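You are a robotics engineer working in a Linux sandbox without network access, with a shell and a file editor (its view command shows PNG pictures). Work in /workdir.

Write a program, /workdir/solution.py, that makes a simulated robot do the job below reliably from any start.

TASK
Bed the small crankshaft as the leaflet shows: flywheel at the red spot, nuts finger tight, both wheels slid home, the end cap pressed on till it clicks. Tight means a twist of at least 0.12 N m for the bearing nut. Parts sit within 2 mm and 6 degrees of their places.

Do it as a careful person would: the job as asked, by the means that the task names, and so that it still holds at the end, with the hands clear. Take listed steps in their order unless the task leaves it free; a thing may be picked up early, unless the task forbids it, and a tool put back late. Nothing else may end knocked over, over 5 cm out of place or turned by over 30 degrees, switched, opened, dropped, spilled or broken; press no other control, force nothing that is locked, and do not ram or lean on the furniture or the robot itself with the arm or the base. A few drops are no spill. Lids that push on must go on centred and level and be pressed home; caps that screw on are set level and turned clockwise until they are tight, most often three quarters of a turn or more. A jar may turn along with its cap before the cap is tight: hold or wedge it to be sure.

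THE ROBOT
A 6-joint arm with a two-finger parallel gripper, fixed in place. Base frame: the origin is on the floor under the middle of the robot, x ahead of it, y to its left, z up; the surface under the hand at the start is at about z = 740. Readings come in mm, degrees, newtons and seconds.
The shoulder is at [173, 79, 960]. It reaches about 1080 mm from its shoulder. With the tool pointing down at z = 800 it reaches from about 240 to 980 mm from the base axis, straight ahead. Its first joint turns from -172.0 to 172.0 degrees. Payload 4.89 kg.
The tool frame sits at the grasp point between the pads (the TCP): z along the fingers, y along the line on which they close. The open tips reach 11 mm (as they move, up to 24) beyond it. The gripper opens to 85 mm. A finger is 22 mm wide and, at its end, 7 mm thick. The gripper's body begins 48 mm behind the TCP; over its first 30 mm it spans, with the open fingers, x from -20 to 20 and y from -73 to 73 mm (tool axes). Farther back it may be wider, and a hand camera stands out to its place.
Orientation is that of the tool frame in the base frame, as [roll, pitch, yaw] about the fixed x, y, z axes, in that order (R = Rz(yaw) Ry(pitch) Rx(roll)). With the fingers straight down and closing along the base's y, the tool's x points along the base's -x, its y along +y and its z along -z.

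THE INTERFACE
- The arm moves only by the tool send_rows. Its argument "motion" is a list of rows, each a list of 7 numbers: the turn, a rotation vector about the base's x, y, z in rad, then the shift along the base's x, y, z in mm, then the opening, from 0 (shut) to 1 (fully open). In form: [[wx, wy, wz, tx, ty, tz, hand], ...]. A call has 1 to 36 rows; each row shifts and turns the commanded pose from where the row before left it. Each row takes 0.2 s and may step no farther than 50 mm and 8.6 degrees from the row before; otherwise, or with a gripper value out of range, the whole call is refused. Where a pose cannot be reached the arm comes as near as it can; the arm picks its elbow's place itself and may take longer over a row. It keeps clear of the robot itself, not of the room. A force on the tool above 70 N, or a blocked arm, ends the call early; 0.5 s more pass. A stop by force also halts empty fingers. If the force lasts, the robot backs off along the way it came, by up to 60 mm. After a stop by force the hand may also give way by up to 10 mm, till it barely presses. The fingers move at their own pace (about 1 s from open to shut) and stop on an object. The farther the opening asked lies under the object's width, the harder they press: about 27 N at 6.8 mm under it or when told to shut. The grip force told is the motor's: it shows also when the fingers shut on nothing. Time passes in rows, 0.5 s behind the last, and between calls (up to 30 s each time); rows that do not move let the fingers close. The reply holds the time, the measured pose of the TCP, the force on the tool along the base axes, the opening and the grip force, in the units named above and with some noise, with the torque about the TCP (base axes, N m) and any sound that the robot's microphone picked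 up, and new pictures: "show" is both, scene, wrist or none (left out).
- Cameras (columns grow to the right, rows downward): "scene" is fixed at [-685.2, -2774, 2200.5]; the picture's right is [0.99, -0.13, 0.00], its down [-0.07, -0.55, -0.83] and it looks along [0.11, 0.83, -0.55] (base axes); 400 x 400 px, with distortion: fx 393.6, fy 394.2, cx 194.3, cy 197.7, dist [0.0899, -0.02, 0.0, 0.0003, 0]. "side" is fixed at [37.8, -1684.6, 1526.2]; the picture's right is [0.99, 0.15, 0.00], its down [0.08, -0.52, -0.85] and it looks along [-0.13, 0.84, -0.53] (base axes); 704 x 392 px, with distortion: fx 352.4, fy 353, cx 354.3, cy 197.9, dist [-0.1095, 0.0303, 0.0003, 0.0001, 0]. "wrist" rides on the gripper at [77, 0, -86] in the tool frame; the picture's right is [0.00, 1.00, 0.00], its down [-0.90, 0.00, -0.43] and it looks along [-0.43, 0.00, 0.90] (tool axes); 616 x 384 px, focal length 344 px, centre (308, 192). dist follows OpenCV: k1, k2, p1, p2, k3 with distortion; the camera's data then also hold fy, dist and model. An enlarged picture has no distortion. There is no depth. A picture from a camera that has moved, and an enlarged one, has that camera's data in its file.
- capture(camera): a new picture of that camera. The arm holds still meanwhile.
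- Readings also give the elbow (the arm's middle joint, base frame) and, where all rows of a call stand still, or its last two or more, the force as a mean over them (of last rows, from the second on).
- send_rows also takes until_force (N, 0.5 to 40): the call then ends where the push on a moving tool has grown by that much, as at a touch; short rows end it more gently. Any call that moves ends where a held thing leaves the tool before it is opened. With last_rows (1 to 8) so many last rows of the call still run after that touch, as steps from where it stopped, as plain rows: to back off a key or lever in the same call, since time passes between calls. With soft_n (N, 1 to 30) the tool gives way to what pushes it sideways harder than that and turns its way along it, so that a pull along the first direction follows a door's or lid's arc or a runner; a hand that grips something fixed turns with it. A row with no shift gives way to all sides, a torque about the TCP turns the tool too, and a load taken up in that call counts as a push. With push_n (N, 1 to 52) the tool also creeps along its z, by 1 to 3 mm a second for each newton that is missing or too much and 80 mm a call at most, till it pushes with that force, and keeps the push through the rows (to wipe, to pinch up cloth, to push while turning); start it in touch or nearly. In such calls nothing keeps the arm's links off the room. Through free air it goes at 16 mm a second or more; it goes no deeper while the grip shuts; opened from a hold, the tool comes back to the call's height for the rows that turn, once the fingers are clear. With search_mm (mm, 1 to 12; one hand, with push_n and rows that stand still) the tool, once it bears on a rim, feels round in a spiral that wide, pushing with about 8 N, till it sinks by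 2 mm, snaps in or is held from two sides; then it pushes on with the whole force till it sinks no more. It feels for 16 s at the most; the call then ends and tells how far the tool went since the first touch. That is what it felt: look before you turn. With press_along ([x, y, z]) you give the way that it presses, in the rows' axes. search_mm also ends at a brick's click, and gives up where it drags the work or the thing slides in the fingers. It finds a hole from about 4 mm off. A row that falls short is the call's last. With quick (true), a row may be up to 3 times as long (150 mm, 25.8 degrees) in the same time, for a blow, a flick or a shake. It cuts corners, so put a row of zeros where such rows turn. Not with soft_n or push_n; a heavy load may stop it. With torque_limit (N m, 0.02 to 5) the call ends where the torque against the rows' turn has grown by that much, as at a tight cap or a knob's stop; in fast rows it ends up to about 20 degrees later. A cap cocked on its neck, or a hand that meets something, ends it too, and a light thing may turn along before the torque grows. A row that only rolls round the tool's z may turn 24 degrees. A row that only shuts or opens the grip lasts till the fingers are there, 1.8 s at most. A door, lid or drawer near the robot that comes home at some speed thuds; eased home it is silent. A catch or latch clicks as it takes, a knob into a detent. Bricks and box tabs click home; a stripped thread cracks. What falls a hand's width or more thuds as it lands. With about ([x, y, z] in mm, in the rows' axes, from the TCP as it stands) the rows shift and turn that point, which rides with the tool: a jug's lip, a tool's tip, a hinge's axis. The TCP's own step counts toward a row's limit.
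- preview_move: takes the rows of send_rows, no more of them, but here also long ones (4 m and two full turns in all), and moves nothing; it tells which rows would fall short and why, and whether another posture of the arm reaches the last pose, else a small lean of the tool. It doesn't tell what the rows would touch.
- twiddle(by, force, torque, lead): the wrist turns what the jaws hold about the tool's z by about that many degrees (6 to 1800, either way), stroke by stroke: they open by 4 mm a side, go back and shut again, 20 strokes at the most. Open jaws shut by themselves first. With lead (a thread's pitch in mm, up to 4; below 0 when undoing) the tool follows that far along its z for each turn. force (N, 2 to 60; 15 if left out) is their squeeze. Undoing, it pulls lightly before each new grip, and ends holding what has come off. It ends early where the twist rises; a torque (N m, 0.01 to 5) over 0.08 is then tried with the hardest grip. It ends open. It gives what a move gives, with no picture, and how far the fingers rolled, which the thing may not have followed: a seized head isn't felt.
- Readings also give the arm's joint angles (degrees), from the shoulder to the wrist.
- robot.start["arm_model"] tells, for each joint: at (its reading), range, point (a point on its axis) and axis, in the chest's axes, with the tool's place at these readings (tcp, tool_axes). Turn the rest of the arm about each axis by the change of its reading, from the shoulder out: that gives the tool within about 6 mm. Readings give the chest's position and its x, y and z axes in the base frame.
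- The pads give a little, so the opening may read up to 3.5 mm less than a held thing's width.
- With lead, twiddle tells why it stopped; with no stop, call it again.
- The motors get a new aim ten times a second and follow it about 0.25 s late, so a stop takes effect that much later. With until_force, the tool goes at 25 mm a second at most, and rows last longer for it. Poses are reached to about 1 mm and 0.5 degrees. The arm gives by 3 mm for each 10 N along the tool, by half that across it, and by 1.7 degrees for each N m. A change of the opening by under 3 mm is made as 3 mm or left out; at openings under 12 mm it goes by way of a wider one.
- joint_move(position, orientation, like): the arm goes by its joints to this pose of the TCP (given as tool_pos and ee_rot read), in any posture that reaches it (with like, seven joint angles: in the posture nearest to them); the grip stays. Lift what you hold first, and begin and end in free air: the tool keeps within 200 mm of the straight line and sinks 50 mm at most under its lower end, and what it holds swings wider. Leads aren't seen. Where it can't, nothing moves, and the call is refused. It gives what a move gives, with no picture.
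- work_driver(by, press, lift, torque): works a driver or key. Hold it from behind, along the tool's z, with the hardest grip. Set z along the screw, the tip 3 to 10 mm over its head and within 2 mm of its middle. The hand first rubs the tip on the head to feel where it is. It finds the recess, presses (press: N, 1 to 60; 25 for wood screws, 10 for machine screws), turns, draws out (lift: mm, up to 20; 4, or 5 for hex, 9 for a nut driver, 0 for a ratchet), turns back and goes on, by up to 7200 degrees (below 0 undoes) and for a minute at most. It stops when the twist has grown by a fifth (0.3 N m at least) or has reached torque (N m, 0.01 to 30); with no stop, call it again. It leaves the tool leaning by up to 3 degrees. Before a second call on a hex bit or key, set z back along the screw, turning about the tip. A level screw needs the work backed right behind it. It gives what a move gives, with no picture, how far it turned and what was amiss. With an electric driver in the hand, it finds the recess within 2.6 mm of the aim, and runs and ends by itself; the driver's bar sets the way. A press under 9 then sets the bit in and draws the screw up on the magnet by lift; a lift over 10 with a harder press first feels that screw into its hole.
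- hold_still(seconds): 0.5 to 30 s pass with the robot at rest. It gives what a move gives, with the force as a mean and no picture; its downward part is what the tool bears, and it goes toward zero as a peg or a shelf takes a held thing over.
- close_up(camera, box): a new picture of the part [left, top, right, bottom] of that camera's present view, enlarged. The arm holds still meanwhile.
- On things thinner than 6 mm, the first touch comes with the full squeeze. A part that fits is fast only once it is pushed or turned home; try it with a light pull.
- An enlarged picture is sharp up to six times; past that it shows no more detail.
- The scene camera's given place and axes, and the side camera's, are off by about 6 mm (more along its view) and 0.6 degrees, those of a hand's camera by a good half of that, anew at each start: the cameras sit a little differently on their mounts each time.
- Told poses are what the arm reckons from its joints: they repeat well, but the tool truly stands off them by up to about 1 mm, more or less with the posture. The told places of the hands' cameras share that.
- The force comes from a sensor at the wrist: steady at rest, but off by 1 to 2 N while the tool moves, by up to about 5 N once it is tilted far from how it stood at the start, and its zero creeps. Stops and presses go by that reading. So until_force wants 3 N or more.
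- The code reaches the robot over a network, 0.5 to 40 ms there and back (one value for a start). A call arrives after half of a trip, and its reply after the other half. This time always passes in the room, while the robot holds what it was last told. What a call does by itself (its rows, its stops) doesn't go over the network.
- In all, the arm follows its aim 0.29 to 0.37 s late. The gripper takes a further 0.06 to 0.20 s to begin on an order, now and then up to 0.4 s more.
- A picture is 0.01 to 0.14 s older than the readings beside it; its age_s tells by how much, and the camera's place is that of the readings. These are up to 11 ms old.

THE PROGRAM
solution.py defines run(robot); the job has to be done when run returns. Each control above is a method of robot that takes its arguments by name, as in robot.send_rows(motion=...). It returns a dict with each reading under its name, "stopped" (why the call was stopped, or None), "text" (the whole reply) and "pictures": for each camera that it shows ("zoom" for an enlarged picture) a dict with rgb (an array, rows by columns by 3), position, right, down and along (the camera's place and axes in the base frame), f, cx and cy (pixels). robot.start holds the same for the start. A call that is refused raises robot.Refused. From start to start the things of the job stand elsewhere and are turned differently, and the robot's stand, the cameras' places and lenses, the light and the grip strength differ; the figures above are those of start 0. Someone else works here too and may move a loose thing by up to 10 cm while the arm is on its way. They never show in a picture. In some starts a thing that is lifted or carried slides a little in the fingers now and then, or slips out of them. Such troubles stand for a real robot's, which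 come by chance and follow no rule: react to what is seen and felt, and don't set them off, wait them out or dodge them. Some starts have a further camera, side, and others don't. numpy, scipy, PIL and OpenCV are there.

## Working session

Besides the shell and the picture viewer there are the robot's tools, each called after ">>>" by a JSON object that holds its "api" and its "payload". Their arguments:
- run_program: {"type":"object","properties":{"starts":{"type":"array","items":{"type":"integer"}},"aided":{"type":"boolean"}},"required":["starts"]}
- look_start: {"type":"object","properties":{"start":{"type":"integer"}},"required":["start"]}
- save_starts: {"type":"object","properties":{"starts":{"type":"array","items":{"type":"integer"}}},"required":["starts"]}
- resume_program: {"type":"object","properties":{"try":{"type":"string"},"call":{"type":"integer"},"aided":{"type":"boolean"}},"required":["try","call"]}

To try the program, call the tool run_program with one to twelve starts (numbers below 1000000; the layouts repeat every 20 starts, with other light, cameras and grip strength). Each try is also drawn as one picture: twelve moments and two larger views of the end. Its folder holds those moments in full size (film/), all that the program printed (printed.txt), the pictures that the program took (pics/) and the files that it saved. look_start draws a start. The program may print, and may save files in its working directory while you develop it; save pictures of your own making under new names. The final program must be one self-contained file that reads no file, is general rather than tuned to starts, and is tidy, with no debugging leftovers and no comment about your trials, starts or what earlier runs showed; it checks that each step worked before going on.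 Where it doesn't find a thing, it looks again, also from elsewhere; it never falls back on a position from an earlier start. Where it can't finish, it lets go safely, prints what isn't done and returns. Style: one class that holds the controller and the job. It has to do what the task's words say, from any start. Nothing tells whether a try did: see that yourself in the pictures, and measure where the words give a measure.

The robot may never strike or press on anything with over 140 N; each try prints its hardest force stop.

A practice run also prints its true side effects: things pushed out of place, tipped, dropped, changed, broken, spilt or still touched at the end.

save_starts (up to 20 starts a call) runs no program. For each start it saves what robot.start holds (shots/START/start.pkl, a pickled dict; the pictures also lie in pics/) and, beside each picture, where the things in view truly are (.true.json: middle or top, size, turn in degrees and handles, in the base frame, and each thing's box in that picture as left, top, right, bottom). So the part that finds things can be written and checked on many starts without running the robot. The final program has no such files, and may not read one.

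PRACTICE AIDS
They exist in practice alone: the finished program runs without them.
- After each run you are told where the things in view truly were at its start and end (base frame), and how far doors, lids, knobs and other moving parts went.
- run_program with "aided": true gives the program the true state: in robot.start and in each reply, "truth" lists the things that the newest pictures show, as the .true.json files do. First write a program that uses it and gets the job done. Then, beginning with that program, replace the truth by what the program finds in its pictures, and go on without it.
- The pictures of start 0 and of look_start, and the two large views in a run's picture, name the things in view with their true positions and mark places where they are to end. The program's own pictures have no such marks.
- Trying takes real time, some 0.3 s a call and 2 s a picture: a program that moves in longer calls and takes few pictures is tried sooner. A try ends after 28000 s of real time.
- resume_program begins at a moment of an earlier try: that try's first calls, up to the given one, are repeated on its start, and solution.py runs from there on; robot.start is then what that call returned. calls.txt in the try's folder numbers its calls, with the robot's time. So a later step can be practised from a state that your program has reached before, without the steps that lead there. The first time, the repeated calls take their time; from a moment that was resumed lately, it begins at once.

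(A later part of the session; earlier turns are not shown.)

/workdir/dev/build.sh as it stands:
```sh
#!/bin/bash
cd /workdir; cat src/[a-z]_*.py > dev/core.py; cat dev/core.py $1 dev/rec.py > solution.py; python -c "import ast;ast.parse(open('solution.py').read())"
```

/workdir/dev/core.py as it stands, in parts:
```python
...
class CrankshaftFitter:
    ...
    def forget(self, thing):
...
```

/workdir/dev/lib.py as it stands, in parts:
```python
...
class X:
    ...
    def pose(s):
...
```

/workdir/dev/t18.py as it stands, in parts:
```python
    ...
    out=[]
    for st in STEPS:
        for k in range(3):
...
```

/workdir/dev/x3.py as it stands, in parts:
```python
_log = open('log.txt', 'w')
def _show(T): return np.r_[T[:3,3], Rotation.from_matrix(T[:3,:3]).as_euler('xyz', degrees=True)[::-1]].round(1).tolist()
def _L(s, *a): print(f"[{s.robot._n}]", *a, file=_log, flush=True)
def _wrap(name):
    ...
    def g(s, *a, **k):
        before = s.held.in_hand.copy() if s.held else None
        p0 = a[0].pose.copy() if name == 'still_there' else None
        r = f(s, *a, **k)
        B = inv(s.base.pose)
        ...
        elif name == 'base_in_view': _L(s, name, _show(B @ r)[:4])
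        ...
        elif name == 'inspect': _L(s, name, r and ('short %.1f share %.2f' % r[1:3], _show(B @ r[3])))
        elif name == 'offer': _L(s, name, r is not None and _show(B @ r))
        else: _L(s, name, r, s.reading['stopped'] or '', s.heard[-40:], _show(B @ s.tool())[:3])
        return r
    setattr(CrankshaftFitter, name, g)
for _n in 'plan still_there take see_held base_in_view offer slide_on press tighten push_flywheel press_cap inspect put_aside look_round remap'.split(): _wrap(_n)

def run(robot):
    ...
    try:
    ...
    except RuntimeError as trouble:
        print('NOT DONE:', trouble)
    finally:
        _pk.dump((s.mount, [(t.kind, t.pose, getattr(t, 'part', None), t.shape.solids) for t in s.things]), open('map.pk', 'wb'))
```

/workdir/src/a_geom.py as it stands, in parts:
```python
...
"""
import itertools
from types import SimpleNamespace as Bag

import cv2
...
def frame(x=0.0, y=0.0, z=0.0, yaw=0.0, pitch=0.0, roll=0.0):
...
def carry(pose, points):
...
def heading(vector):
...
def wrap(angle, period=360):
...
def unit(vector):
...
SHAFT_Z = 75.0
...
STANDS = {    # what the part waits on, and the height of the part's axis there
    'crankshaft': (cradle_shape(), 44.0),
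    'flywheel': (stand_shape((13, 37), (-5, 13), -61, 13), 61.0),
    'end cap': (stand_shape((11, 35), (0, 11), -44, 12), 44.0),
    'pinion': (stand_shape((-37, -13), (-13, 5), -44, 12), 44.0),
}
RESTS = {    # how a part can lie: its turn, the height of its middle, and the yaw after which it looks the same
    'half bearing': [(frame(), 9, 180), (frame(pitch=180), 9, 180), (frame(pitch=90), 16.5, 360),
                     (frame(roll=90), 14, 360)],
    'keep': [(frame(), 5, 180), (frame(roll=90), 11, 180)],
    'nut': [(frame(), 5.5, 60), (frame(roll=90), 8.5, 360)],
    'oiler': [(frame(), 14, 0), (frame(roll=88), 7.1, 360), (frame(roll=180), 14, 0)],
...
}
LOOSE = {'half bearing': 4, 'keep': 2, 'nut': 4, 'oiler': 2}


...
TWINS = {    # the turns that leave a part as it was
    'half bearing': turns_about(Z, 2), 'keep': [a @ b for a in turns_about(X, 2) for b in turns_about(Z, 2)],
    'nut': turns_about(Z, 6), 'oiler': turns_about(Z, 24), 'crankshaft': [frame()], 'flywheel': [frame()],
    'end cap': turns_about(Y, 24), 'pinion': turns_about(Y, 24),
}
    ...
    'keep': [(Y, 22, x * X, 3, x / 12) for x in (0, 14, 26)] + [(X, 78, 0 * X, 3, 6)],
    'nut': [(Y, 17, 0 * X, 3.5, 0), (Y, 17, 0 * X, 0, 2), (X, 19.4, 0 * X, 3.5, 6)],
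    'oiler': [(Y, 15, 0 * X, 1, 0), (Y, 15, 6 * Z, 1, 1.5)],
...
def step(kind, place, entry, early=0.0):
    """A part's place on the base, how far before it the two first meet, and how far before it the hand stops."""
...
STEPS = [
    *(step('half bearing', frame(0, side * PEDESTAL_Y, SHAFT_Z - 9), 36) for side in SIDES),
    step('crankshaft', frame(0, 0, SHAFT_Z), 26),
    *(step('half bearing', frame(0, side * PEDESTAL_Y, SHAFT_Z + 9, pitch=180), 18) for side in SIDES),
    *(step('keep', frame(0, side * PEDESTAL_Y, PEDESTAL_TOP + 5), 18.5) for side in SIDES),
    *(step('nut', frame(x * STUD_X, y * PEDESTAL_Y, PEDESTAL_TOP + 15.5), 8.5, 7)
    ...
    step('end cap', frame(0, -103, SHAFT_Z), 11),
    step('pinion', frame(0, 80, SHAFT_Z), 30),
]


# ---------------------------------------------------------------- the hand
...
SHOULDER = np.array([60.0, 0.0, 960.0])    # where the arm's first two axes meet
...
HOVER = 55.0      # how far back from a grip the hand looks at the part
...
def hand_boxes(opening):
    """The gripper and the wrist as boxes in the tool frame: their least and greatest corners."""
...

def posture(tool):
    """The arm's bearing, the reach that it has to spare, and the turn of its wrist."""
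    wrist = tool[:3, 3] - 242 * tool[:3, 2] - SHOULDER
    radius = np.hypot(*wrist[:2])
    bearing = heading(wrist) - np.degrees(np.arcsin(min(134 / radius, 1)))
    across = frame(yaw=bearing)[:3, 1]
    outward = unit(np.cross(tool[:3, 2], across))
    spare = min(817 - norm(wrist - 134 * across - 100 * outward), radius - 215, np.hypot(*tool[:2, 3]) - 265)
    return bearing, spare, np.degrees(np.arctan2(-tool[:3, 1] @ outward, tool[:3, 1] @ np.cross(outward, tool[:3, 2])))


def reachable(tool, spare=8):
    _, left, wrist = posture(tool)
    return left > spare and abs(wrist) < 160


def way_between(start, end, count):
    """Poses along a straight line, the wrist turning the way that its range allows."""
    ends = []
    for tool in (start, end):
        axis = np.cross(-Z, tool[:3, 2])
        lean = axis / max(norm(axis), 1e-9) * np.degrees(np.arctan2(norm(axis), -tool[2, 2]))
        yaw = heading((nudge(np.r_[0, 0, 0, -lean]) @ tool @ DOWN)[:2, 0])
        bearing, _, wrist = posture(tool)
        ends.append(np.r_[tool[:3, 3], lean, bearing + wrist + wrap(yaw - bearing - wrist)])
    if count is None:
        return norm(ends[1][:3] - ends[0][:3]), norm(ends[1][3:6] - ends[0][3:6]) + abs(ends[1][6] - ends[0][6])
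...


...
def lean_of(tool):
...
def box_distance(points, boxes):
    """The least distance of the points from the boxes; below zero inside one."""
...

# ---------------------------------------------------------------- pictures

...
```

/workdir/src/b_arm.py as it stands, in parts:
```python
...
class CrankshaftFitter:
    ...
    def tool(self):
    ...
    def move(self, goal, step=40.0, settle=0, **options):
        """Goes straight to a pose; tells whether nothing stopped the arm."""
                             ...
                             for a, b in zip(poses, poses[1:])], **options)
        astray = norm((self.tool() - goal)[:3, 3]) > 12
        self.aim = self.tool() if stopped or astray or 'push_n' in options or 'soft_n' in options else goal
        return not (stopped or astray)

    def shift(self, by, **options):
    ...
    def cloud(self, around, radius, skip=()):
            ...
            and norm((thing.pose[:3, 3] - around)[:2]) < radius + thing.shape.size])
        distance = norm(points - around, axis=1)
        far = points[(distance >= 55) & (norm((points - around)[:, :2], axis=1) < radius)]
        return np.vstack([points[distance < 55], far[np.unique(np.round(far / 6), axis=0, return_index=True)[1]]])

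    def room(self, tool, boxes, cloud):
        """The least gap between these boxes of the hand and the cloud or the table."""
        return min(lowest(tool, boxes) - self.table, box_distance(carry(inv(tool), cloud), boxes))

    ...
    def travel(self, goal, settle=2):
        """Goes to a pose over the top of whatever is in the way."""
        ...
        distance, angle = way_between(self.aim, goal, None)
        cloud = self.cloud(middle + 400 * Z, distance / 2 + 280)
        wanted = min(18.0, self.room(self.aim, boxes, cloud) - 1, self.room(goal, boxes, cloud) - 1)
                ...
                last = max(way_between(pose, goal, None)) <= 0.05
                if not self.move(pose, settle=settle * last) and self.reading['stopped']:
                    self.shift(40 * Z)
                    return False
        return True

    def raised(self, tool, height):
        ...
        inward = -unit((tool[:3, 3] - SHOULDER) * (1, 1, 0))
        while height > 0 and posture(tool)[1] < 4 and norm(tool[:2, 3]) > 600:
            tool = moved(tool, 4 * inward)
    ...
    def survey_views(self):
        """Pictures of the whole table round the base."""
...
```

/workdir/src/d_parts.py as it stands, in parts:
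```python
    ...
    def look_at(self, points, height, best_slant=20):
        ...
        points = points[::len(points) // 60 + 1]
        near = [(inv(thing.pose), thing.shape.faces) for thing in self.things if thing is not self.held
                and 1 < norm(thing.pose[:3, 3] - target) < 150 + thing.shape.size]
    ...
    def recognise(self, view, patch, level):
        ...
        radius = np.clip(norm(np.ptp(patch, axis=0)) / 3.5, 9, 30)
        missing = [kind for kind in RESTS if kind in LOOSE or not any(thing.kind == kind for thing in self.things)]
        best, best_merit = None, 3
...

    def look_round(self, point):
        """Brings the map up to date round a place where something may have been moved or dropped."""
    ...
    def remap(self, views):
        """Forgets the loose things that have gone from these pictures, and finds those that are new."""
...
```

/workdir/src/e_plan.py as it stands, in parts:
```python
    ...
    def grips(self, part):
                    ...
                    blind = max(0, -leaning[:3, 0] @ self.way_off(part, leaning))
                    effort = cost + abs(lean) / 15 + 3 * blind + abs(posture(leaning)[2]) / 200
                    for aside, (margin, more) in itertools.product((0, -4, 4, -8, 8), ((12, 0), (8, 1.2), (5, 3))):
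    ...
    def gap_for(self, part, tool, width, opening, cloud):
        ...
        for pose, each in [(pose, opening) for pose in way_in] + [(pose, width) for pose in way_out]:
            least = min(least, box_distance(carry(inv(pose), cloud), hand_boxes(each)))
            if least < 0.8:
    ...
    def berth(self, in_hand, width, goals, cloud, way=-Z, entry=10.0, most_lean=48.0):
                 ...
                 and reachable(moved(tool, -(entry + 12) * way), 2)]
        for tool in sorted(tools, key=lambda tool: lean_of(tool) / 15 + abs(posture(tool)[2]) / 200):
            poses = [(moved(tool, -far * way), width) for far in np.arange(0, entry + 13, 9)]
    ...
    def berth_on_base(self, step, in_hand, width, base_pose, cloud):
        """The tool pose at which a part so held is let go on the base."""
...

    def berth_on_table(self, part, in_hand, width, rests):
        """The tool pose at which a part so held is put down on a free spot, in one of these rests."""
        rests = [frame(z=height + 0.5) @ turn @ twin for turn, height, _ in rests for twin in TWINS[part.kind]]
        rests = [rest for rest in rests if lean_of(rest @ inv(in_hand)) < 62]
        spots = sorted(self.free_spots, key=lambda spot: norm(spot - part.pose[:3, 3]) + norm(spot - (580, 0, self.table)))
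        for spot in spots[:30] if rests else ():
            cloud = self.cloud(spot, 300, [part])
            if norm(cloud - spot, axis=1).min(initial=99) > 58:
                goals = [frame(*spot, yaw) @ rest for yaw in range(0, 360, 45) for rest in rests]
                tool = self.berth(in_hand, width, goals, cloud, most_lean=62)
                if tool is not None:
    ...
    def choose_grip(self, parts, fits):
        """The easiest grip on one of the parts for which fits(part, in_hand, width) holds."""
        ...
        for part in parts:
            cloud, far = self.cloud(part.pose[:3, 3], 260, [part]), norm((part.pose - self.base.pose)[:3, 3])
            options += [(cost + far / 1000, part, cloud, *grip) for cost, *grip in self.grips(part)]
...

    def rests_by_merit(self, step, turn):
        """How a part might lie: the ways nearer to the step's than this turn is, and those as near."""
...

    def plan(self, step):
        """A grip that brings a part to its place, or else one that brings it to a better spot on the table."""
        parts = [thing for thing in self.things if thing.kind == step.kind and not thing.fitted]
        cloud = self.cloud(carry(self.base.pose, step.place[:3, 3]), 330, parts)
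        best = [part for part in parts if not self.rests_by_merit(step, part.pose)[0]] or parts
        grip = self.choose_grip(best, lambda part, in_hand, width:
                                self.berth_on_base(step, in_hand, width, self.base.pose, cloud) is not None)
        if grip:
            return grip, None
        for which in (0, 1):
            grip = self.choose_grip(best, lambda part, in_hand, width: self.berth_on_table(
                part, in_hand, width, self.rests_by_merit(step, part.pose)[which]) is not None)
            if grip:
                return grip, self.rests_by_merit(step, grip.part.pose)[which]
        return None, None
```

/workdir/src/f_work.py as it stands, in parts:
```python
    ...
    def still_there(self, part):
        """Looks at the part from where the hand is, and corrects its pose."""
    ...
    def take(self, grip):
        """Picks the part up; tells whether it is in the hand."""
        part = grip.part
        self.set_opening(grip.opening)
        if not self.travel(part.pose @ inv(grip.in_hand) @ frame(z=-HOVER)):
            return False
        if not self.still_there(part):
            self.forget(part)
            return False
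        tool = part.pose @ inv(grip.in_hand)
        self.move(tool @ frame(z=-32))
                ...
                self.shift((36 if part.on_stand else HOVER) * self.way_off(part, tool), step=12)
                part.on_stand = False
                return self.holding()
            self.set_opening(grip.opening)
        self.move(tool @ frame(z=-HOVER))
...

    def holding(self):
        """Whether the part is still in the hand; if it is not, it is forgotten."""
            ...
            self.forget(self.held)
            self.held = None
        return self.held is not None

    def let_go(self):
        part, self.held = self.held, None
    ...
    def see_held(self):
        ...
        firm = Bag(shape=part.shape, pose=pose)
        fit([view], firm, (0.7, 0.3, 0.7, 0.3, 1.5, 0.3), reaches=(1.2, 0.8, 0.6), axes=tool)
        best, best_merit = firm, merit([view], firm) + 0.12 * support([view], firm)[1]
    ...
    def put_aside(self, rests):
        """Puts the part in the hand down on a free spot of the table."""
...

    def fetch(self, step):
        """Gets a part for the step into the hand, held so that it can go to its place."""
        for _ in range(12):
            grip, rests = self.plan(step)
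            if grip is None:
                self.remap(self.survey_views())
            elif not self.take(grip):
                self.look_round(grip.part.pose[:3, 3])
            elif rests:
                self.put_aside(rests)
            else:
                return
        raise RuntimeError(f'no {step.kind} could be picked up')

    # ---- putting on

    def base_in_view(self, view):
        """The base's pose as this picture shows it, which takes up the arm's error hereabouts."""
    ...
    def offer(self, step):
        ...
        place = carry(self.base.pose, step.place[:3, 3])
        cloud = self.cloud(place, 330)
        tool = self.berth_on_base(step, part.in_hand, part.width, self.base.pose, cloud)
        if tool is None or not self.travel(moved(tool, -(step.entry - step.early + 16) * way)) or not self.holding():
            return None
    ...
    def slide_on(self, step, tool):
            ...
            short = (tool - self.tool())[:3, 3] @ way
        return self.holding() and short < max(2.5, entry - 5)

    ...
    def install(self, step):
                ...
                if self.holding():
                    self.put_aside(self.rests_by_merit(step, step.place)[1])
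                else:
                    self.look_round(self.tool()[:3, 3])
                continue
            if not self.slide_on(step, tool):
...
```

```bash
cd /workdir; python - <<'E'
import re
def edit(p,*pairs):
    s=open(p).read()
    for a,b in pairs:
        assert a in s,(p,a); s=s.replace(a,b)
    open(p,'w').write(s)
s=open('/workdir/src/a_geom.py').read()
old=s[s.index("def posture"):s.index("def way_between")]
edit('/workdir/src/a_geom.py',(old,'''def posture(tool):
    """The arm's bearing, the reach that it has to spare, the turn of its wrist, and its last cross link."""
    wrist = tool[:3, 3] - 242 * tool[:3, 2] - SHOULDER
    radius = np.hypot(*wrist[:2])
    bearing = np.arctan2(wrist[1], wrist[0]) - np.arcsin(min(134 / radius, 1))
    across = np.array([-np.sin(bearing), np.cos(bearing), 0])
    outward = unit(np.cross(tool[:3, 2], across))
    link = wrist - 100 * outward - np.outer((0, 67, 134), across)
    hand = carry(tool, ((0, 0, 20), (98, 0, -100), (0, 73, -80), (0, -73, -80)))
    return Bag(bearing=np.degrees(bearing), link=link + SHOULDER,
               spare=min(819 - norm(link[2]), norm(link[2]) - 182, radius - 200, norm(hand[:, :2], axis=1).min() - 220),
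               turn=heading((tool[:3, 1] @ np.cross(outward, tool[:3, 2]), -tool[:3, 1] @ outward)))


def reachable(tool, spare=8):
    arm = posture(tool)
    return arm.spare > spare and abs(arm.turn) < 160


def strain(tool):
    """A cost for how awkward the pose is."""
    arm = posture(tool)
    return lean_of(tool) / 15 + abs(arm.turn) / 200 + max(0, 50 - arm.spare) / 40


'''),
("        bearing, _, wrist = posture(tool)\n        ends.append(np.r_[tool[:3, 3], lean, bearing + wrist + wrap(yaw - bearing - wrist)])",
 "        arm = posture(tool)\n        ends.append(np.r_[tool[:3, 3], lean, arm.bearing + arm.turn + wrap(yaw - arm.bearing - arm.turn)])"),
("'nut': [(Y, 17, 0 * X, 3.5, 0), (Y, 17, 0 * X, 0, 2), (X, 19.4, 0 * X, 3.5, 6)],","'nut': [(X, 17, 0 * X, 3.5, 0), (X, 17, 0 * X, 0, 2), (Y, 19.5, 0 * X, 3.5, 2.5)],"),
("(frame(roll=90), 8.5, 360)]","(frame(roll=90) @ frame(yaw=30), 8.5, 360)]"),
("LOOSE = {'half bearing': 4, 'keep': 2, 'nut': 4, 'oiler': 2}\n",""),
("    step('pinion', frame(0, 80, SHAFT_Z), 30),\n]\n","    step('pinion', frame(0, 80, SHAFT_Z), 30),\n]\nCOUNTS = Counter(each.kind for each in STEPS)\n"),
("import itertools\n","import itertools\nfrom collections import Counter\n"),
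("# ---------------------------------------------------------------- pictures",'''def arm_gap(tool, boxes, cloud, table):
    """How far the hand stays from the cloud, and the arm's last links from the cloud and the table."""
    gap = box_distance(carry(inv(tool), cloud), boxes)
    if lean_of(tool) > 20:
        link = posture(tool).link
        gap = min(gap, link[0, 2] - table - 72, norm(cloud[:, None] - link, axis=2).min(initial=999) - 80)
    return gap


# ---------------------------------------------------------------- pictures'''))
edit('/workdir/src/b_arm.py',("posture(tool)[1] < 4","posture(tool).spare < 4"),
("box_distance(carry(inv(tool), cloud), boxes))","arm_gap(tool, boxes, cloud, self.table))"),
('''        distance = norm(points - around, axis=1)
        far = points[(distance >= 55) & (norm((points - around)[:, :2], axis=1) < radius)]
        return np.vstack([points[distance < 55], far[np.unique(np.round(far / 6), axis=0, return_index=True)[1]]])''',
'''        points = points[norm((points - around)[:, :2], axis=1) < radius]
        grain = np.array([1, 5, 12])[np.digitize(norm(points - around, axis=1), (55, 170))]
        return points[np.unique(np.c_[np.round(points / grain[:, None]), grain], axis=0, return_index=True)[1]]'''),
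("        cloud = self.cloud(middle + 400 * Z, distance / 2 + 280)","        cloud = self.cloud(middle, distance / 2 + 350)"),
("        self.held = None\n","        self.held = None\n        self.astray = None                       # a part that is not where it was, and where to seek it\n        self.failed = []                         # tool poses at which a grip has failed\n"),
('''        astray = norm((self.tool() - goal)[:3, 3]) > 12
        self.aim = self.tool() if stopped or astray or 'push_n' in options or 'soft_n' in options else goal
        return not (stopped or astray)''','''        short = norm((self.tool() - goal)[:3, 3]) > 12
        self.aim = self.tool() if stopped or short else goal
        if self.held and self.reading['width'] < self.held.width - 5:
            gone = (self.tool() - poses[0])[:3, 3]
            self.lose(self.held, self.tool()[:3, 3] - gone * min(0.5, 60 / max(norm(gone), 1)))
        return not (stopped or short)

    def lose(self, part, point):
        self.forget(part)
        self.held, self.astray = None, (part.kind, point)'''))
edit('/workdir/src/e_plan.py',("effort = cost + abs(lean) / 15 + 3 * blind + abs(posture(leaning)[2]) / 200","again = sum(norm(way_between(leaning, other, None)) < 12 for other in self.failed)\n                    effort = cost + strain(leaning) + 3 * blind + 1.5 * again"),
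("key=lambda tool: lean_of(tool) / 15 + abs(posture(tool)[2]) / 200","key=strain"),
("least = min(least, box_distance(carry(inv(pose), cloud), hand_boxes(each)))","least = min(least, arm_gap(pose, hand_boxes(each), cloud, self.table))"),
("self.cloud(part.pose[:3, 3], 260, [part])","self.cloud(part.pose[:3, 3], 400, [part])"),
("self.cloud(spot, 300, [part])","self.cloud(spot, 400, [part])"),
("def berth_on_table(self, part, in_hand, width, rests):","def berth_on_table(self, part, in_hand, width, rests, most_lean=62.0):"),
("lean_of(rest @ inv(in_hand)) < 62]","lean_of(rest @ inv(in_hand)) < most_lean]"),("cloud, most_lean=62)","cloud, most_lean=most_lean)"))
s=open('/workdir/src/e_plan.py').read()
s=s[:s.index("    def rests_by_merit")]+'''    def plan(self, step):
        """A grip that brings a part to its place; or one that brings it to a free spot, and how to lay it there."""
        parts = [thing for thing in self.things if thing.kind == step.kind and not thing.fitted]
        cloud = self.cloud(carry(self.base.pose, step.place[:3, 3]), 400, parts)
        for turns in sorted({quarter_turns(step, part.pose) for part in parts}):
            group = [part for part in parts if quarter_turns(step, part.pose) == turns]
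            grip = turns < 2 and self.choose_grip(group, lambda part, in_hand, width: self.berth_on_base(
                step, in_hand, width, self.base.pose, cloud) is not None)
            if grip:
                return grip, None
            for fewer, most_lean in ((1, 47), (0, 62), (1, 62)):
                rests = [rest for rest in RESTS.get(step.kind, ()) if quarter_turns(step, rest[0]) == turns - fewer]
                grip = rests and self.choose_grip(group, lambda part, in_hand, width: self.berth_on_table(
                    part, in_hand, width, rests, most_lean) is not None)
                if grip:
                    return grip, rests
        return None, None
'''
open('/workdir/src/e_plan.py','w').write(s)
edit('/workdir/src/a_geom.py',("COUNTS = Counter(each.kind for each in STEPS)\n",'''COUNTS = Counter(each.kind for each in STEPS)


def quarter_turns(step, pose):
    """By how many quarter turns a part that lies so has to be tipped over for this step."""
    upward = max((step.place @ twin)[2, :3] @ pose[2, :3] for twin in TWINS[step.kind])
    return int(upward < 0.7) + int(upward < -0.7)
'''))
edit('/workdir/src/d_parts.py',("if kind in LOOSE or not any(thing.kind == kind for thing in self.things)]","if kind not in STANDS or self.lacks(kind)]"),
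("    def look_round(",'''    def lacks(self, kind):
        return sum(thing.kind == kind for thing in self.things) < COUNTS[kind]

    def find_again(self, kind, point):
        self.look_round(point)
        if self.lacks(kind):
            self.remap(self.survey_views())

    def look_round('''))
s=open('/workdir/src/f_work.py').read()
old=s[s.index("    def holding"):s.index("    def let_go")]
old2=s[s.index("    def fetch"):s.index("    # ---- putting on")]
edit('/workdir/src/f_work.py',(old,''),(old2,'''    def fetch(self, step):
        """Gets a part for the step into the hand, held so that it can go to its place."""
        for _ in range(8):
            if self.astray:
                astray, self.astray = self.astray, None
                self.find_again(*astray)
            grip, rests = self.plan(step)
            if grip is None:
                break
            self.take(grip)
            if self.held and rests:
                self.put_aside(rests)
            if self.held:
                return
        raise RuntimeError(f'no {step.kind} could be picked up')

'''),
('''        """Picks the part up; tells whether it is in the hand."""''','''        """Tries to pick the part up."""'''),
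('''        if not self.travel(part.pose @ inv(grip.in_hand) @ frame(z=-HOVER)):
            return False
        if not self.still_there(part):
            self.forget(part)
            return False
''','''        self.failed.append(part.pose @ inv(grip.in_hand))
        if not self.travel(part.pose @ inv(grip.in_hand) @ frame(z=-HOVER)):
            return
        if not self.still_there(part):
            self.lose(part, part.pose[:3, 3])
            return
'''),
("< 2.5:\n                off","< 3.2:\n                off"),
("                part.on_stand = False\n                return self.holding()","                part.on_stand = False\n                self.failed.pop()\n                return"),
("        self.forget(part)\n        return False\n","        self.lose(part, part.pose[:3, 3])\n"),
("(0.7, 0.3, 0.7, 0.3, 1.5, 0.3)","(0.5, 0.2, 0.3, 0.1, 0.15, 0.1)"),
("                    self.put_aside(self.rests_by_merit(step, step.place)[1])\n                else:\n                    self.look_round(self.tool()[:3, 3])\n","                    self.put_aside([rest for rest in RESTS.get(step.kind, ()) if quarter_turns(step, rest[0]) == 0])\n"),
("self.cloud(place, 330)","self.cloud(place, 400)"),
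("not self.holding()","not self.held"),("self.holding() and short","bool(self.held) and short"),("self.holding()","self.held"))
edit('/workdir/src/b_arm.py',('''                if not self.move(pose, settle=settle * last) and self.reading['stopped']:
                    self.shift(40 * Z)
                    return False
        return True''','''                if not self.move(pose, settle=settle * last) and self.reading['stopped']:
                    self.shift(40 * Z)
                    return False
        return norm((self.tool() - goal)[:3, 3]) < 12'''))
edit('/workdir/dev/x3.py',("look_round remap'","look_round remap lose'"),("def _show(T): return","import warnings; warnings.simplefilter('ignore')\ndef _show(T): return"),
("        elif name == 'offer'","        elif name == 'lose': _L(s, '!! lose', a[0].kind, carry(B, a[1]).round(), 'DROP' if before is not None else 'not held', s.reading['stopped'])\n        elif name == 'remap': _L(s, name, [(t.kind[:4], _show(B @ t.pose)) for t in s.things if not any(t is o for o in old)])\n        elif name == 'look_round': pass\n        elif name == 'offer'"),
("        r = f(s, *a, **k)","        old = list(s.things)\n        r = f(s, *a, **k)"),
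("s.heard[-40:]","s.heard[-12:]"),
("        print('NOT DONE:', trouble)","        print('NOT DONE:', trouble)\n    else:\n        print('done')"),
("    finally:\n","    finally:\n        print('drops', open('log.txt').read().count('DROP'), 'moved', open('log.txt').read().count('not held'))\n"))
edit('/workdir/dev/t18.py',("for st in STEPS:","for st in STEPS:"))
E
cd dev; (python t18.py 0 > /tmp/o0 2>&1 & python t18.py 1 > /tmp/o1 2>&1; wait); cat /tmp/o0 /tmp/o1 | sed 's/ fl en.l[78].x-3 pi.x-13//; s/ha ha cr ha ha//; s/nu nu nu nu//' | cut -c1-330
```

```text
start43 5  ke ke  oi oi
start45 24 ha [hal c5.4 w33 MOVE l0 m12 at[ -27. -156.]] ha cr ha ha ke ke  oi oi
start47 12  ke ke/l8 nu nu nu [nut c4.1 w17 MOVE l53 m12 at[ 122. -221.]] nu oi oi/l8
start50 4  ke ke  oi oi/l8
start54 6  ke ke/l30/x-20  oi oi/l15
start58 5 ha ha/l23/x4 cr ha ha ke ke  oi oi
start40 4  ke ke/l23/x-2  oi oi
start42 5  ke keep:NONE  oi oi
start51 39  ke ke/l22/x2 nu nu [nut c3.5 w17 MOVE l45 m12 at[ 111. -230.]] nu [nut c4.3 w17 MOVE l15 m12 at[ 126. -164.]] nu oi oi
start56 19 ha [hal c7.9 w33 MOVE l15 m12 at[ 74. -53.]] ha cr ha ha ke ke/l23/x-1  oi oi/l8
start44 21 ha ha/l23/x7 cr ha ha ke ke nu nu nu [nut c7.7 w19.5 MOVE l8 m12 at[ 100. -185.]] nu oi oi
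start46 20 ha [hal c5.6 w33 MOVE l0 m12 at[120. 260.]] ha cr ha ha ke ke  oi oi
start48 25  ke ke/l15/x24 nu nu nu [nut c3.1 w17 MOVE l38 m12 at[ 140. -224.]] nu oi [oil c0.4 w15 MOVE l0 m12 at[84. 96.]] oi/l45/x1
start52 4  ke ke/l23/x2  oi oi
start55 4  ke ke/l8/x14  oi oi
start59 5  ke ke  oi oi
start41 14  ke ke nu nu nu [nut c4.8 w19.5 MOVE l8 m12 at[  98. -179.]] nu oi oi/l15
start49 15  ke ke nu nu nu [nut c4.0 w17 MOVE l53 m12 at[ 108. -215.]] nu oi oi/l8
start53 28 /l23 ke ke nu nu [nut c2.9 w17 MOVE l15 m12 at[ 167. -169.]] nu [nut c5.0 w19.5 MOVE l8 m12 at[ 119. -230.]] nu oi oi/l15
start57 16  ke ke nu nu nu [nut c1.3 w17 MOVE l15 m12 at[ 164. -223.]] nu oi oi
```

```bash
cd /workdir; bash dev/build.sh dev/x3.py
```

```text
(no output)
```

>>> {"api": "run_program", "payload": {"starts": [62,63,64,65,66,68,70,72,74,75,78,79]}}

```text
start 62: the program ran to its end; ended at 1340 s after 482 calls; force stops 0; side effects: none; picture: runs/021_start62/film.png
truly, at the start (base frame, mm): 
truly, at the end (base frame, mm): small crankshaft middle [567.0, 293.0, 805.0], turned -136.0 degrees; half bearing middle [530.0, 333.0, 806.0], turned -45.0 degrees; half bearing middle [601.0, 261.0, 824.0], turned -45.0 degrees; bearing keep middle [531.0, 332.0, 838.0], turned -135.0 degrees; wick oiler middle [601.0, 261.0, 848.0], turned -19.0 degrees; half bearing middle [601.0, 261.0, 806.0], turned -45.0 degrees; half bearing middle [530.0, 333.0, 824.0], turned -45.0 degrees; bearing keep middle [601.0, 261.0, 838.0], turned -135.0 degrees; wick oiler middle [530.0, 332.0, 848.0], turned -136.0 degrees; flywheel middle [622.0, 240.0, 814.0], turned 49.0 degrees; road pinion middle [506.0, 358.0, 814.0], turned -135.0 degrees; bearing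 nut middle [549.0, 351.0, 848.0], turned 96.0 degrees; bearing nut middle [620.0, 281.0, 848.0], turned 0.0 degrees; bearing nut middle [511.0, 313.0, 848.0], turned 156.0 degrees; leaflet middle [805.0, 536.0, 873.0], turned -45.0 degrees
done
drops 2 moved 1

start 63: the program ran to its end; ended at 1350 s after 502 calls; force stops 0; side effects: none; picture: runs/021_start63/film.png
truly, at the start (base frame, mm): 
truly, at the end (base frame, mm): small crankshaft middle [637.0, 223.0, 805.0], turned -135.0 degrees; half bearing middle [671.0, 191.0, 806.0], turned 135.0 degrees; half bearing middle [601.0, 262.0, 824.0], turned -45.0 degrees; bearing keep middle [672.0, 191.0, 838.0], turned -135.0 degrees; wick oiler middle [601.0, 262.0, 848.0], turned -135.0 degrees; half bearing middle [601.0, 262.0, 806.0], turned -45.0 degrees; half bearing middle [672.0, 191.0, 824.0], turned -45.0 degrees; bearing keep middle [601.0, 262.0, 838.0], turned -135.0 degrees; wick oiler middle [671.0, 191.0, 848.0], turned -154.0 degrees; flywheel middle [692.0, 170.0, 814.0], turned 114.0 degrees; road pinion middle [579.0, 283.0, 814.0], turned -129.0 degrees; bearing nut middle [691.0, 210.0, 848.0], turned -148.0 degrees; bearing nut middle [582.0, 243.0, 848.0], turned 33.0 degrees; bearing nut middle [620.0, 281.0, 848.0], turned -79.0 degrees; leaflet middle [838.0, 498.0, 873.0], turned -49.0 degrees
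done
drops 0 moved 2

start 64: the program ran to its end; ended at 1298 s after 461 calls; force stops 0; side effects: none; picture: runs/021_start64/film.png
truly, at the start (base frame, mm): 
truly, at the end (base frame, mm): small crankshaft middle [608.0, -94.0, 805.0], turned 180.0 degrees; half bearing middle [610.0, -140.0, 806.0], turned -90.0 degrees; half bearing middle [610.0, -140.0, 824.0], turned -90.0 degrees; bearing keep middle [610.0, -140.0, 838.0], turned 180.0 degrees; wick oiler middle [610.0, -40.0, 848.0], turned 156.0 degrees; half bearing middle [610.0, -40.0, 806.0], turned 90.0 degrees; half bearing middle [610.0, -40.0, 824.0], turned -90.0 degrees; bearing keep middle [610.0, -40.0, 838.0], turned 0.0 degrees; flywheel middle [610.0, -170.0, 814.0], turned 60.0 degrees; road pinion middle [610.0, 5.0, 814.0], turned 178.0 degrees; bearing nut middle [637.0, -40.0, 848.0], turned 176.0 degrees; bearing nut middle [583.0, -40.0, 848.0], turned 168.0 degrees; bearing nut middle [637.0, -140.0, 848.0], turned 47.0 degrees; end cap middle [610.0, -194.0, 814.0], turned 1.0 degrees; leaflet middle [958.0, -80.0, 873.0], turned -91.0 degrees
done
drops 0 moved 0

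start 65: the program ran to its end; ended at 1235 s after 435 calls; force stops 0; side effects: none; picture: runs/021_start65/film.png
truly, at the start (base frame, mm): 
truly, at the end (base frame, mm): small crankshaft middle [658.0, -93.0, 805.0], turned 180.0 degrees; half bearing middle [660.0, -39.0, 806.0], turned 90.0 degrees; half bearing middle [660.0, -39.0, 824.0], turned -90.0 degrees; bearing keep middle [660.0, -40.0, 838.0], turned 0.0 degrees; wick oiler middle [660.0, -40.0, 848.0], turned 18.0 degrees; half bearing middle [660.0, -140.0, 806.0], turned 90.0 degrees; half bearing middle [660.0, -140.0, 824.0], turned -90.0 degrees; bearing keep middle [660.0, -139.0, 838.0], turned -180.0 degrees; wick oiler middle [660.0, -139.0, 848.0], turned -150.0 degrees; flywheel middle [660.0, -169.0, 814.0], turned 108.0 degrees; road pinion middle [661.0, -6.0, 814.0], turned 180.0 degrees; bearing nut middle [687.0, -40.0, 848.0], turned -128.0 degrees; bearing nut middle [687.0, -140.0, 848.0], turned -75.0 degrees; bearing nut middle [633.0, -140.0, 848.0], turned 112.0 degrees; bearing nut middle [633.0, -40.0, 848.0], turned 43.0 degrees; leaflet middle [997.0, -145.0, 873.0], turned -90.0 degrees
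done
drops 0 moved 0

start 66: the program ran to its end; ended at 1343 s after 457 calls; force stops 0; side effects: none; picture: runs/021_start66/film.png
truly, at the start (base frame, mm): 
truly, at the end (base frame, mm): small crankshaft middle [558.0, -143.0, 805.0], turned -180.0 degrees; half bearing middle [560.0, -190.0, 806.0], turned -90.0 degrees; half bearing middle [560.0, -89.0, 824.0], turned -90.0 degrees; bearing keep middle [560.0, -190.0, 838.0], turned 0.0 degrees; wick oiler middle [560.0, -90.0, 848.0], turned 71.0 degrees; half bearing middle [560.0, -90.0, 806.0], turned 91.0 degrees; half bearing middle [560.0, -189.0, 824.0], turned -90.0 degrees; bearing keep middle [560.0, -90.0, 838.0], turned 0.0 degrees; wick oiler middle [560.0, -190.0, 848.0], turned -64.0 degrees; flywheel middle [561.0, -219.0, 814.0], turned 99.0 degrees; road pinion middle [559.0, -56.0, 814.0], turned -178.0 degrees; bearing nut middle [587.0, -190.0, 848.0], turned 166.0 degrees; bearing nut middle [587.0, -90.0, 848.0], turned -127.0 degrees; bearing nut middle [533.0, -90.0, 848.0], turned -15.0 degrees; end cap middle [561.0, -242.0, 814.0], turned 2.0 degrees; leaflet middle [895.0, -239.0, 873.0], turned -93.0 degrees
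done
drops 1 moved 1

start 68: the program ran to its end; ended at 1297 s after 442 calls; force stops 0; side effects: none; picture: runs/021_start68/film.png
truly, at the start (base frame, mm): 
truly, at the end (base frame, mm): small crankshaft middle [608.0, -144.0, 805.0], turned -180.0 degrees; half bearing middle [610.0, -190.0, 806.0], turned 90.0 degrees; half bearing middle [610.0, -190.0, 824.0], turned -90.0 degrees; bearing keep middle [610.0, -190.0, 838.0], turned 0.0 degrees; wick oiler middle [610.0, -90.0, 848.0], turned -78.0 degrees; half bearing middle [610.0, -89.0, 806.0], turned -90.0 degrees; half bearing middle [610.0, -89.0, 824.0], turned -90.0 degrees; bearing keep middle [610.0, -90.0, 838.0], turned 0.0 degrees; wick oiler middle [610.0, -190.0, 848.0], turned 157.0 degrees; flywheel middle [610.0, -220.0, 814.0], turned 177.0 degrees; road pinion middle [609.0, -58.0, 814.0], turned 0.0 degrees; bearing nut middle [637.0, -190.0, 848.0], turned 44.0 degrees; bearing nut middle [637.0, -90.0, 848.0], turned 54.0 degrees; bearing nut middle [583.0, -190.0, 848.0], turned -67.0 degrees; bearing nut middle [583.0, -90.0, 848.0], turned 105.0 degrees; leaflet middle [949.0, -140.0, 873.0], turned -90.0 degrees
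done
drops 0 moved 0

start 70: the program ran to its end; ended at 1278 s after 452 calls; force stops 0; side effects: none; picture: runs/021_start70/film.png
truly, at the start (base frame, mm): 
truly, at the end (base frame, mm): small crankshaft middle [496.0, 364.0, 805.0], turned -135.0 degrees; half bearing middle [531.0, 332.0, 806.0], turned 135.0 degrees; half bearing middle [530.0, 332.0, 824.0], turned -45.0 degrees; bearing keep middle [530.0, 333.0, 838.0], turned -135.0 degrees; wick oiler middle [530.0, 332.0, 848.0], turned -60.0 degrees; half bearing middle [460.0, 404.0, 806.0], turned 135.0 degrees; half bearing middle [459.0, 403.0, 824.0], turned -45.0 degrees; bearing keep middle [460.0, 403.0, 838.0], turned -135.0 degrees; wick oiler middle [460.0, 403.0, 848.0], turned 113.0 degrees; flywheel middle [551.0, 311.0, 814.0], turned 119.0 degrees; road pinion middle [439.0, 424.0, 814.0], turned -135.0 degrees; bearing nut middle [479.0, 422.0, 848.0], turned -139.0 degrees; bearing nut middle [441.0, 384.0, 848.0], turned 152.0 degrees; bearing nut middle [549.0, 351.0, 848.0], turned 152.0 degrees; leaflet middle [734.0, 607.0, 873.0], turned -45.0 degrees
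done
drops 1 moved 1

start 72: the program ran to its end; ended at 1367 s after 506 calls; force stops 0; side effects: none; picture: runs/021_start72/film.png
truly, at the start (base frame, mm): 
truly, at the end (base frame, mm): small crankshaft middle [435.0, -496.0, 805.0], turned 135.0 degrees; half bearing middle [403.0, -530.0, 806.0], turned 45.0 degrees; half bearing middle [474.0, -459.0, 824.0], turned -135.0 degrees; bearing keep middle [403.0, -531.0, 838.0], turned -45.0 degrees; wick oiler middle [403.0, -530.0, 848.0], turned 178.0 degrees; half bearing middle [474.0, -460.0, 806.0], turned 45.0 degrees; half bearing middle [403.0, -530.0, 824.0], turned -135.0 degrees; bearing keep middle [474.0, -460.0, 838.0], turned -45.0 degrees; wick oiler middle [474.0, -460.0, 848.0], turned 121.0 degrees; flywheel middle [381.0, -551.0, 814.0], turned 127.0 degrees; road pinion middle [496.0, -438.0, 814.0], turned -46.0 degrees; bearing nut middle [493.0, -479.0, 848.0], turned -171.0 degrees; bearing nut middle [422.0, -549.0, 848.0], turned 179.0 degrees; bearing nut middle [455.0, -441.0, 848.0], turned 59.0 degrees; end cap middle [365.0, -567.0, 814.0], turned 133.0 degrees; leaflet middle [708.0, -705.0, 873.0], turned -134.0 degrees
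done
drops 0 moved 1

start 74: the program ran to its end; ended at 1273 s after 435 calls; force stops 0; side effects: none; picture: runs/021_start74/film.png
truly, at the start (base frame, mm): 
truly, at the end (base frame, mm): small crankshaft middle [608.0, -244.0, 805.0], turned -180.0 degrees; half bearing middle [610.0, -290.0, 806.0], turned -90.0 degrees; half bearing middle [610.0, -290.0, 824.0], turned -90.0 degrees; bearing keep middle [610.0, -289.0, 838.0], turned -180.0 degrees; wick oiler middle [609.0, -190.0, 848.0], turned 140.0 degrees; half bearing middle [610.0, -190.0, 806.0], turned 90.0 degrees; half bearing middle [610.0, -190.0, 824.0], turned -90.0 degrees; bearing keep middle [610.0, -190.0, 838.0], turned 180.0 degrees; wick oiler middle [610.0, -289.0, 848.0], turned -56.0 degrees; flywheel middle [615.0, -464.0, 801.0], turned 90.0 degrees; bearing nut middle [583.0, -290.0, 848.0], turned 176.0 degrees; bearing nut middle [583.0, -190.0, 848.0], turned -53.0 degrees; bearing nut middle [637.0, -190.0, 848.0], turned -65.0 degrees; bearing nut middle [637.0, -290.0, 848.0], turned 106.0 degrees; end cap middle [745.0, -452.0, 784.0], turned 90.0 degrees; leaflet middle [946.0, -266.0, 873.0], turned -93.0 degrees
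NOT DONE: no flywheel could be picked up
drops 2 moved 2

start 75: the program ran to its end; ended at 1253 s after 422 calls; force stops 0; side effects: none; picture: runs/021_start75/film.png
truly, at the start (base frame, mm): 
truly, at the end (base frame, mm): small crankshaft middle [609.0, -192.0, 805.0], turned 180.0 degrees; half bearing middle [610.0, -139.0, 806.0], turned -90.0 degrees; half bearing middle [610.0, -240.0, 824.0], turned -90.0 degrees; bearing keep middle [610.0, -240.0, 838.0], turned 180.0 degrees; wick oiler middle [610.0, -140.0, 848.0], turned 5.0 degrees; half bearing middle [610.0, -240.0, 806.0], turned -90.0 degrees; half bearing middle [610.0, -139.0, 824.0], turned -90.0 degrees; bearing keep middle [610.0, -140.0, 838.0], turned 0.0 degrees; wick oiler middle [610.0, -240.0, 848.0], turned -169.0 degrees; flywheel middle [610.0, -269.0, 814.0], turned 165.0 degrees; road pinion middle [610.0, -106.0, 814.0], turned -180.0 degrees; bearing nut middle [583.0, -240.0, 848.0], turned 112.0 degrees; bearing nut middle [637.0, -140.0, 848.0], turned -129.0 degrees; bearing nut middle [637.0, -240.0, 848.0], turned -76.0 degrees; bearing nut middle [583.0, -140.0, 848.0], turned -137.0 degrees; leaflet middle [957.0, -252.0, 873.0], turned -91.0 degrees
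done
drops 0 moved 0

start 78: the program ran to its end; ended at 1441 s after 466 calls; force stops 0; side effects: none; picture: runs/021_start78/film.png
truly, at the start (base frame, mm): 
truly, at the end (base frame, mm): small crankshaft middle [558.0, -92.0, 805.0], turned -180.0 degrees; half bearing middle [560.0, -140.0, 806.0], turned 90.0 degrees; half bearing middle [560.0, -40.0, 824.0], turned -90.0 degrees; bearing keep middle [560.0, -40.0, 838.0], turned 0.0 degrees; half bearing middle [560.0, -39.0, 806.0], turned -90.0 degrees; half bearing middle [560.0, -140.0, 824.0], turned -90.0 degrees; bearing keep middle [560.0, -139.0, 838.0], turned -180.0 degrees; wick oiler middle [781.0, 186.0, 747.0], turned 89.0 degrees; flywheel middle [565.0, -315.0, 801.0], turned 180.0 degrees; road pinion middle [690.0, 235.0, 784.0], turned -90.0 degrees; leaflet middle [899.0, -90.0, 873.0], turned -90.0 degrees
NOT DONE: no oiler could be picked up
drops 1 moved 4

start 79: the program ran to its end; ended at 1023 s after 370 calls; force stops 0; side effects: none; picture: runs/021_start79/film.png
truly, at the start (base frame, mm): 
truly, at the end (base frame, mm): small crankshaft middle [658.0, -93.0, 805.0], turned 180.0 degrees; half bearing middle [660.0, -140.0, 806.0], turned -90.0 degrees; half bearing middle [660.0, -40.0, 824.0], turned -90.0 degrees; bearing keep middle [660.0, -140.0, 838.0], turned -180.0 degrees; half bearing middle [660.0, -40.0, 806.0], turned -90.0 degrees; half bearing middle [660.0, -140.0, 824.0], turned -90.0 degrees; bearing keep middle [660.0, -40.0, 838.0], turned 180.0 degrees; flywheel middle [665.0, -314.0, 801.0], turned 90.0 degrees; bearing nut middle [889.0, -192.0, 749.0], turned 175.0 degrees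; bearing nut middle [633.0, -140.0, 848.0], turned -125.0 degrees; bearing nut middle [687.0, -40.0, 849.0], turned 56.0 degrees; bearing nut middle [687.0, -140.0, 848.0], turned 167.0 degrees; end cap middle [795.0, -302.0, 784.0], turned 90.0 degrees; leaflet middle [997.0, -98.0, 873.0], turned -92.0 degrees
NOT DONE: no nut could be picked up
drops 2 moved 2
```

```bash
cd /workdir; for s in 64 65 68; do sed -n '/plan flywheel/,$p' runs/021_start$s/log.txt | cut -c1-190; echo; done
```

```text
[388] == plan flywheel ([5.1, -224.9, 61.8, 0.1, -0.0, -0.0], 'cost 0.4', 'in_hand', [0.0, 0.0, 54.0, -180.0, -0.0, -180.0], 28) 
[391] still_there True [-0.5, 0.5, 0.0, -0.1, 0.0, 0.0]
[395] take None   [4.2, -260.1, 114.8]
[399] see_held [ 0.1 -0.2  0.1] [0. 0. 0.] w 15.7
[400] base_in_view [-0.3, 0.2, -0.4, 0.0]
[400] offer [-1.3, -89.7, 127.8, -180.0, 0.0, 180.0]
[404] slide_on True off [0.2 0.2 0.3] F [-0. -4. -6.] None
[412] push_flywheel None   [0.3, -121.6, 94.1]
[415] base_in_view [0.0, -0.3, 0.2, -0.1]
[415] inspect ('short -2.1 share 0.88', [0.0, -78.2, 75.1, 0.1, -0.0, 1.0])
[415] == plan end cap ([135.2, -213.1, 44.1, -0.2, -0.0, -0.0], 'cost 2.2', 'in_hand', [-3.0, -0.0, 17.2, -90.0, 0.0, 172.5], 34) 
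[419] still_there True [-0.4, 1.0, -0.3, -0.0, -0.0, 0.1]
[423] take None   [134.5, -252.5, 60.3]
[427] see_held [-0.6  0.  -0. ] [-0.  -0.1 -0. ] w 21.6
[428] base_in_view [-0.2, -0.5, 0.2, -0.1]
[428] offer [-0.3, -108.8, 92.3, -90.1, 7.4, 180.0]
[432] slide_on True off [ 0.   1.3 -0.6] F [-0. -2. -4.] None
[435] press_cap None  snap [-0.3, -105.8, 91.7]
[441] base_in_view [-0.3, 0.1, 0.5, 0.0]
[441] inspect ('short -1.5 share 0.95', [-0.2, -101.3, 75.4, 0.1, -0.0, 0.1])
[441] == plan pinion ([129.9, 324.1, 44.1, 0.9, -0.0, -0.0], 'cost 0.8', 'in_hand', [-13.0, 0.0, 16.9, 90.0, 0.0, -180.0], 32) 
[444] still_there True [-0.1, 0.1, 0.0, -0.5, 0.0, -0.1]
[448] take None  snap [130.5, 377.9, 62.1]
[452] see_held [-0.5  0.1 -0.3] [0.  0.1 0. ] w 19.7
[453] base_in_view [-0.4, 0.2, 0.1, -0.0]
[453] offer [-0.4, 98.4, 92.3, 90.0, 0.1, 180.0]
[455] slide_on True off [ 1.  14.   0.7] F [-0.  1. -4.] stopped in row 13: the force on the tool changed by as much as was asked; the commanded pose now lies on the row's line, as far along
[460] base_in_view [0.0, 0.3, 0.5, 0.0]
[460] inspect ('short 14.4 share 0.76', [0.3, 94.6, 75.6, 0.2, -0.0, -0.7])

[364] == plan flywheel ([4.9, -224.7, 61.8, 0.0, -0.0, -0.0], 'cost 0.4', 'in_hand', [0.0, 0.0, 54.0, 180.0, -0.0, 180.0], 28) 
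[367] still_there True [0.3, 0.2, -0.2, 0.1, 0.0, -0.0]
[371] take None   [4.4, -260.2, 116.3]
[375] see_held [ 0.2 -0.1  0.1] [-0. -0.  0.] w 15.6
[376] base_in_view [-0.4, 0.0, 0.7, 0.1]
[376] offer [-0.9, -89.8, 130.0, -179.9, -0.0, -180.0]
[380] slide_on True off [-0.2 -0.1 -0.8] F [ 0. -3. -5.] None
[387] push_flywheel None   [0.8, -121.9, 93.8]
[390] base_in_view [-0.3, -0.4, -0.0, -0.0]
[390] inspect ('short -2.0 share 0.89', [-0.2, -78.4, 74.8, -0.0, -0.0, 1.1])
[390] == plan end cap ([135.1, -213.1, 44.0, 0.1, -0.0, -0.0], 'cost 2.2', 'in_hand', [-3.0, 0.0, 17.2, -90.0, 0.0, 172.5], 34) 
[394] still_there True [-0.2, 0.7, -0.2, -0.3, -0.0, 0.1]
[398] take None   [134.5, -253.9, 61.3]
[402] see_held [-0.5  0.1 -0. ] [-0.  -0.1 -0. ] w 22.1
[403] base_in_view [0.1, -0.7, 0.2, -0.0]
[403] offer [0.1, -109.1, 92.2, -90.1, 7.4, -180.0]
[407] slide_on True off [-0.5  1.1 -0.3] F [ 1. -1. -3.] None
[410] press_cap None  snap [-0.4, -106.5, 91.4]
[415] base_in_view [-0.4, -0.1, 0.7, 0.1]
[415] inspect ('short -1.4 share 0.95', [-0.3, -101.8, 75.6, 0.1, -0.0, 0.3])
[415] == plan pinion ([129.7, 324.1, 44.0, 1.0, -0.0, -0.0], 'cost 0.8', 'in_hand', [-13.0, 0.0, 16.9, 90.0, 0.0, -180.0], 32) 
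[418] still_there True [0.1, -0.1, 0.2, -0.8, -0.0, -0.1]
[422] take None  snap [131.0, 377.5, 61.3]
[426] see_held [-0.8  0.1 -0.4] [0.  0.1 0. ] w 19.5
[427] base_in_view [-0.1, 0.0, 0.1, -0.0]
[427] offer [-0.1, 98.2, 91.6, 90.0, 0.1, -180.0]
[429] slide_on True off [ 1.   2.5 -0.1] F [-0.  0. -3.] None
[434] base_in_view [-0.1, -0.1, 0.7, 0.0]
[434] inspect ('short 2.4 share 0.72', [0.6, 82.3, 75.8, 0.1, 0.0, -2.1])

[370] == plan flywheel ([5.4, -224.7, 61.6, 0.2, -0.0, -0.0], 'cost 0.5', 'in_hand', [0.0, 0.0, 54.0, 180.0, -0.0, 180.0], 28) 
[373] still_there True [-0.3, -0.1, -0.0, -0.3, -0.0, 0.1]
[377] take None   [4.5, -260.5, 113.1]
[381] see_held [-0.2  0.2  1. ] [ -0.2 -12.    0. ] w 15.6
[382] base_in_view [-0.4, 0.2, 0.5, 0.1]
[382] offer [9.9, -89.9, 127.6, -179.9, -12.0, -179.8]
[386] slide_on True off [-0.5 -0.  -0.6] F [ 1. -3. -5.] None
[394] push_flywheel None   [0.5, -122.2, 93.6]
[397] base_in_view [-0.3, -0.5, -0.3, -0.0]
[397] inspect ('short -1.8 share 0.90', [-0.3, -78.7, 74.8, 0.2, -0.0, 0.9])
[397] == plan end cap ([135.6, -212.8, 44.2, -0.1, -0.0, -0.0], 'cost 2.2', 'in_hand', [-3.0, 0.0, 17.2, -90.0, 0.0, 172.5], 34) 
[401] still_there True [-0.7, 0.5, -0.3, -0.1, -0.0, 0.1]
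[405] take None   [134.2, -253.5, 61.5]
[409] see_held [-0.3  0.2  0. ] [-0.  -0.1 -0. ] w 21.9
[410] base_in_view [0.0, -0.7, 0.3, -0.0]
[410] offer [0.1, -109.0, 92.5, -90.0, 7.4, 180.0]
[414] slide_on True off [-0.8  1.1 -0.5] F [-1. -2. -2.] None
[416] press_cap None  snap [-0.4, -106.3, 91.8]
[422] base_in_view [-0.4, -0.0, 0.6, 0.1]
[422] inspect ('short -1.4 share 0.96', [-0.5, -101.6, 75.4, 0.1, 0.0, 0.7])
[422] == plan pinion ([129.4, 323.9, 44.1, 0.7, -0.0, -0.0], 'cost 0.8', 'in_hand', [-13.0, 0.0, 16.9, 90.0, 0.0, -180.0], 32) 
[425] still_there True [-0.3, -0.5, 0.2, -0.6, 0.0, -0.1]
[429] take None  snap [128.1, 376.1, 61.8]
[433] see_held [ 0.8  0.1 -1.6] [-0.   3.3 -0. ] w 19.5
[434] base_in_view [-0.8, 0.1, 0.0, 0.1]
[434] offer [-1.0, 96.7, 89.8, 90.0, 3.3, 180.0]
[436] slide_on True off [-0.7  2.2  0.8] F [0. 0. 0.] None
[441] base_in_view [-0.5, 0.5, 0.9, 0.0]
[441] inspect ('short 1.1 share 0.72', [-0.8, 81.6, 76.1, 1.0, 0.0, -0.5])
```

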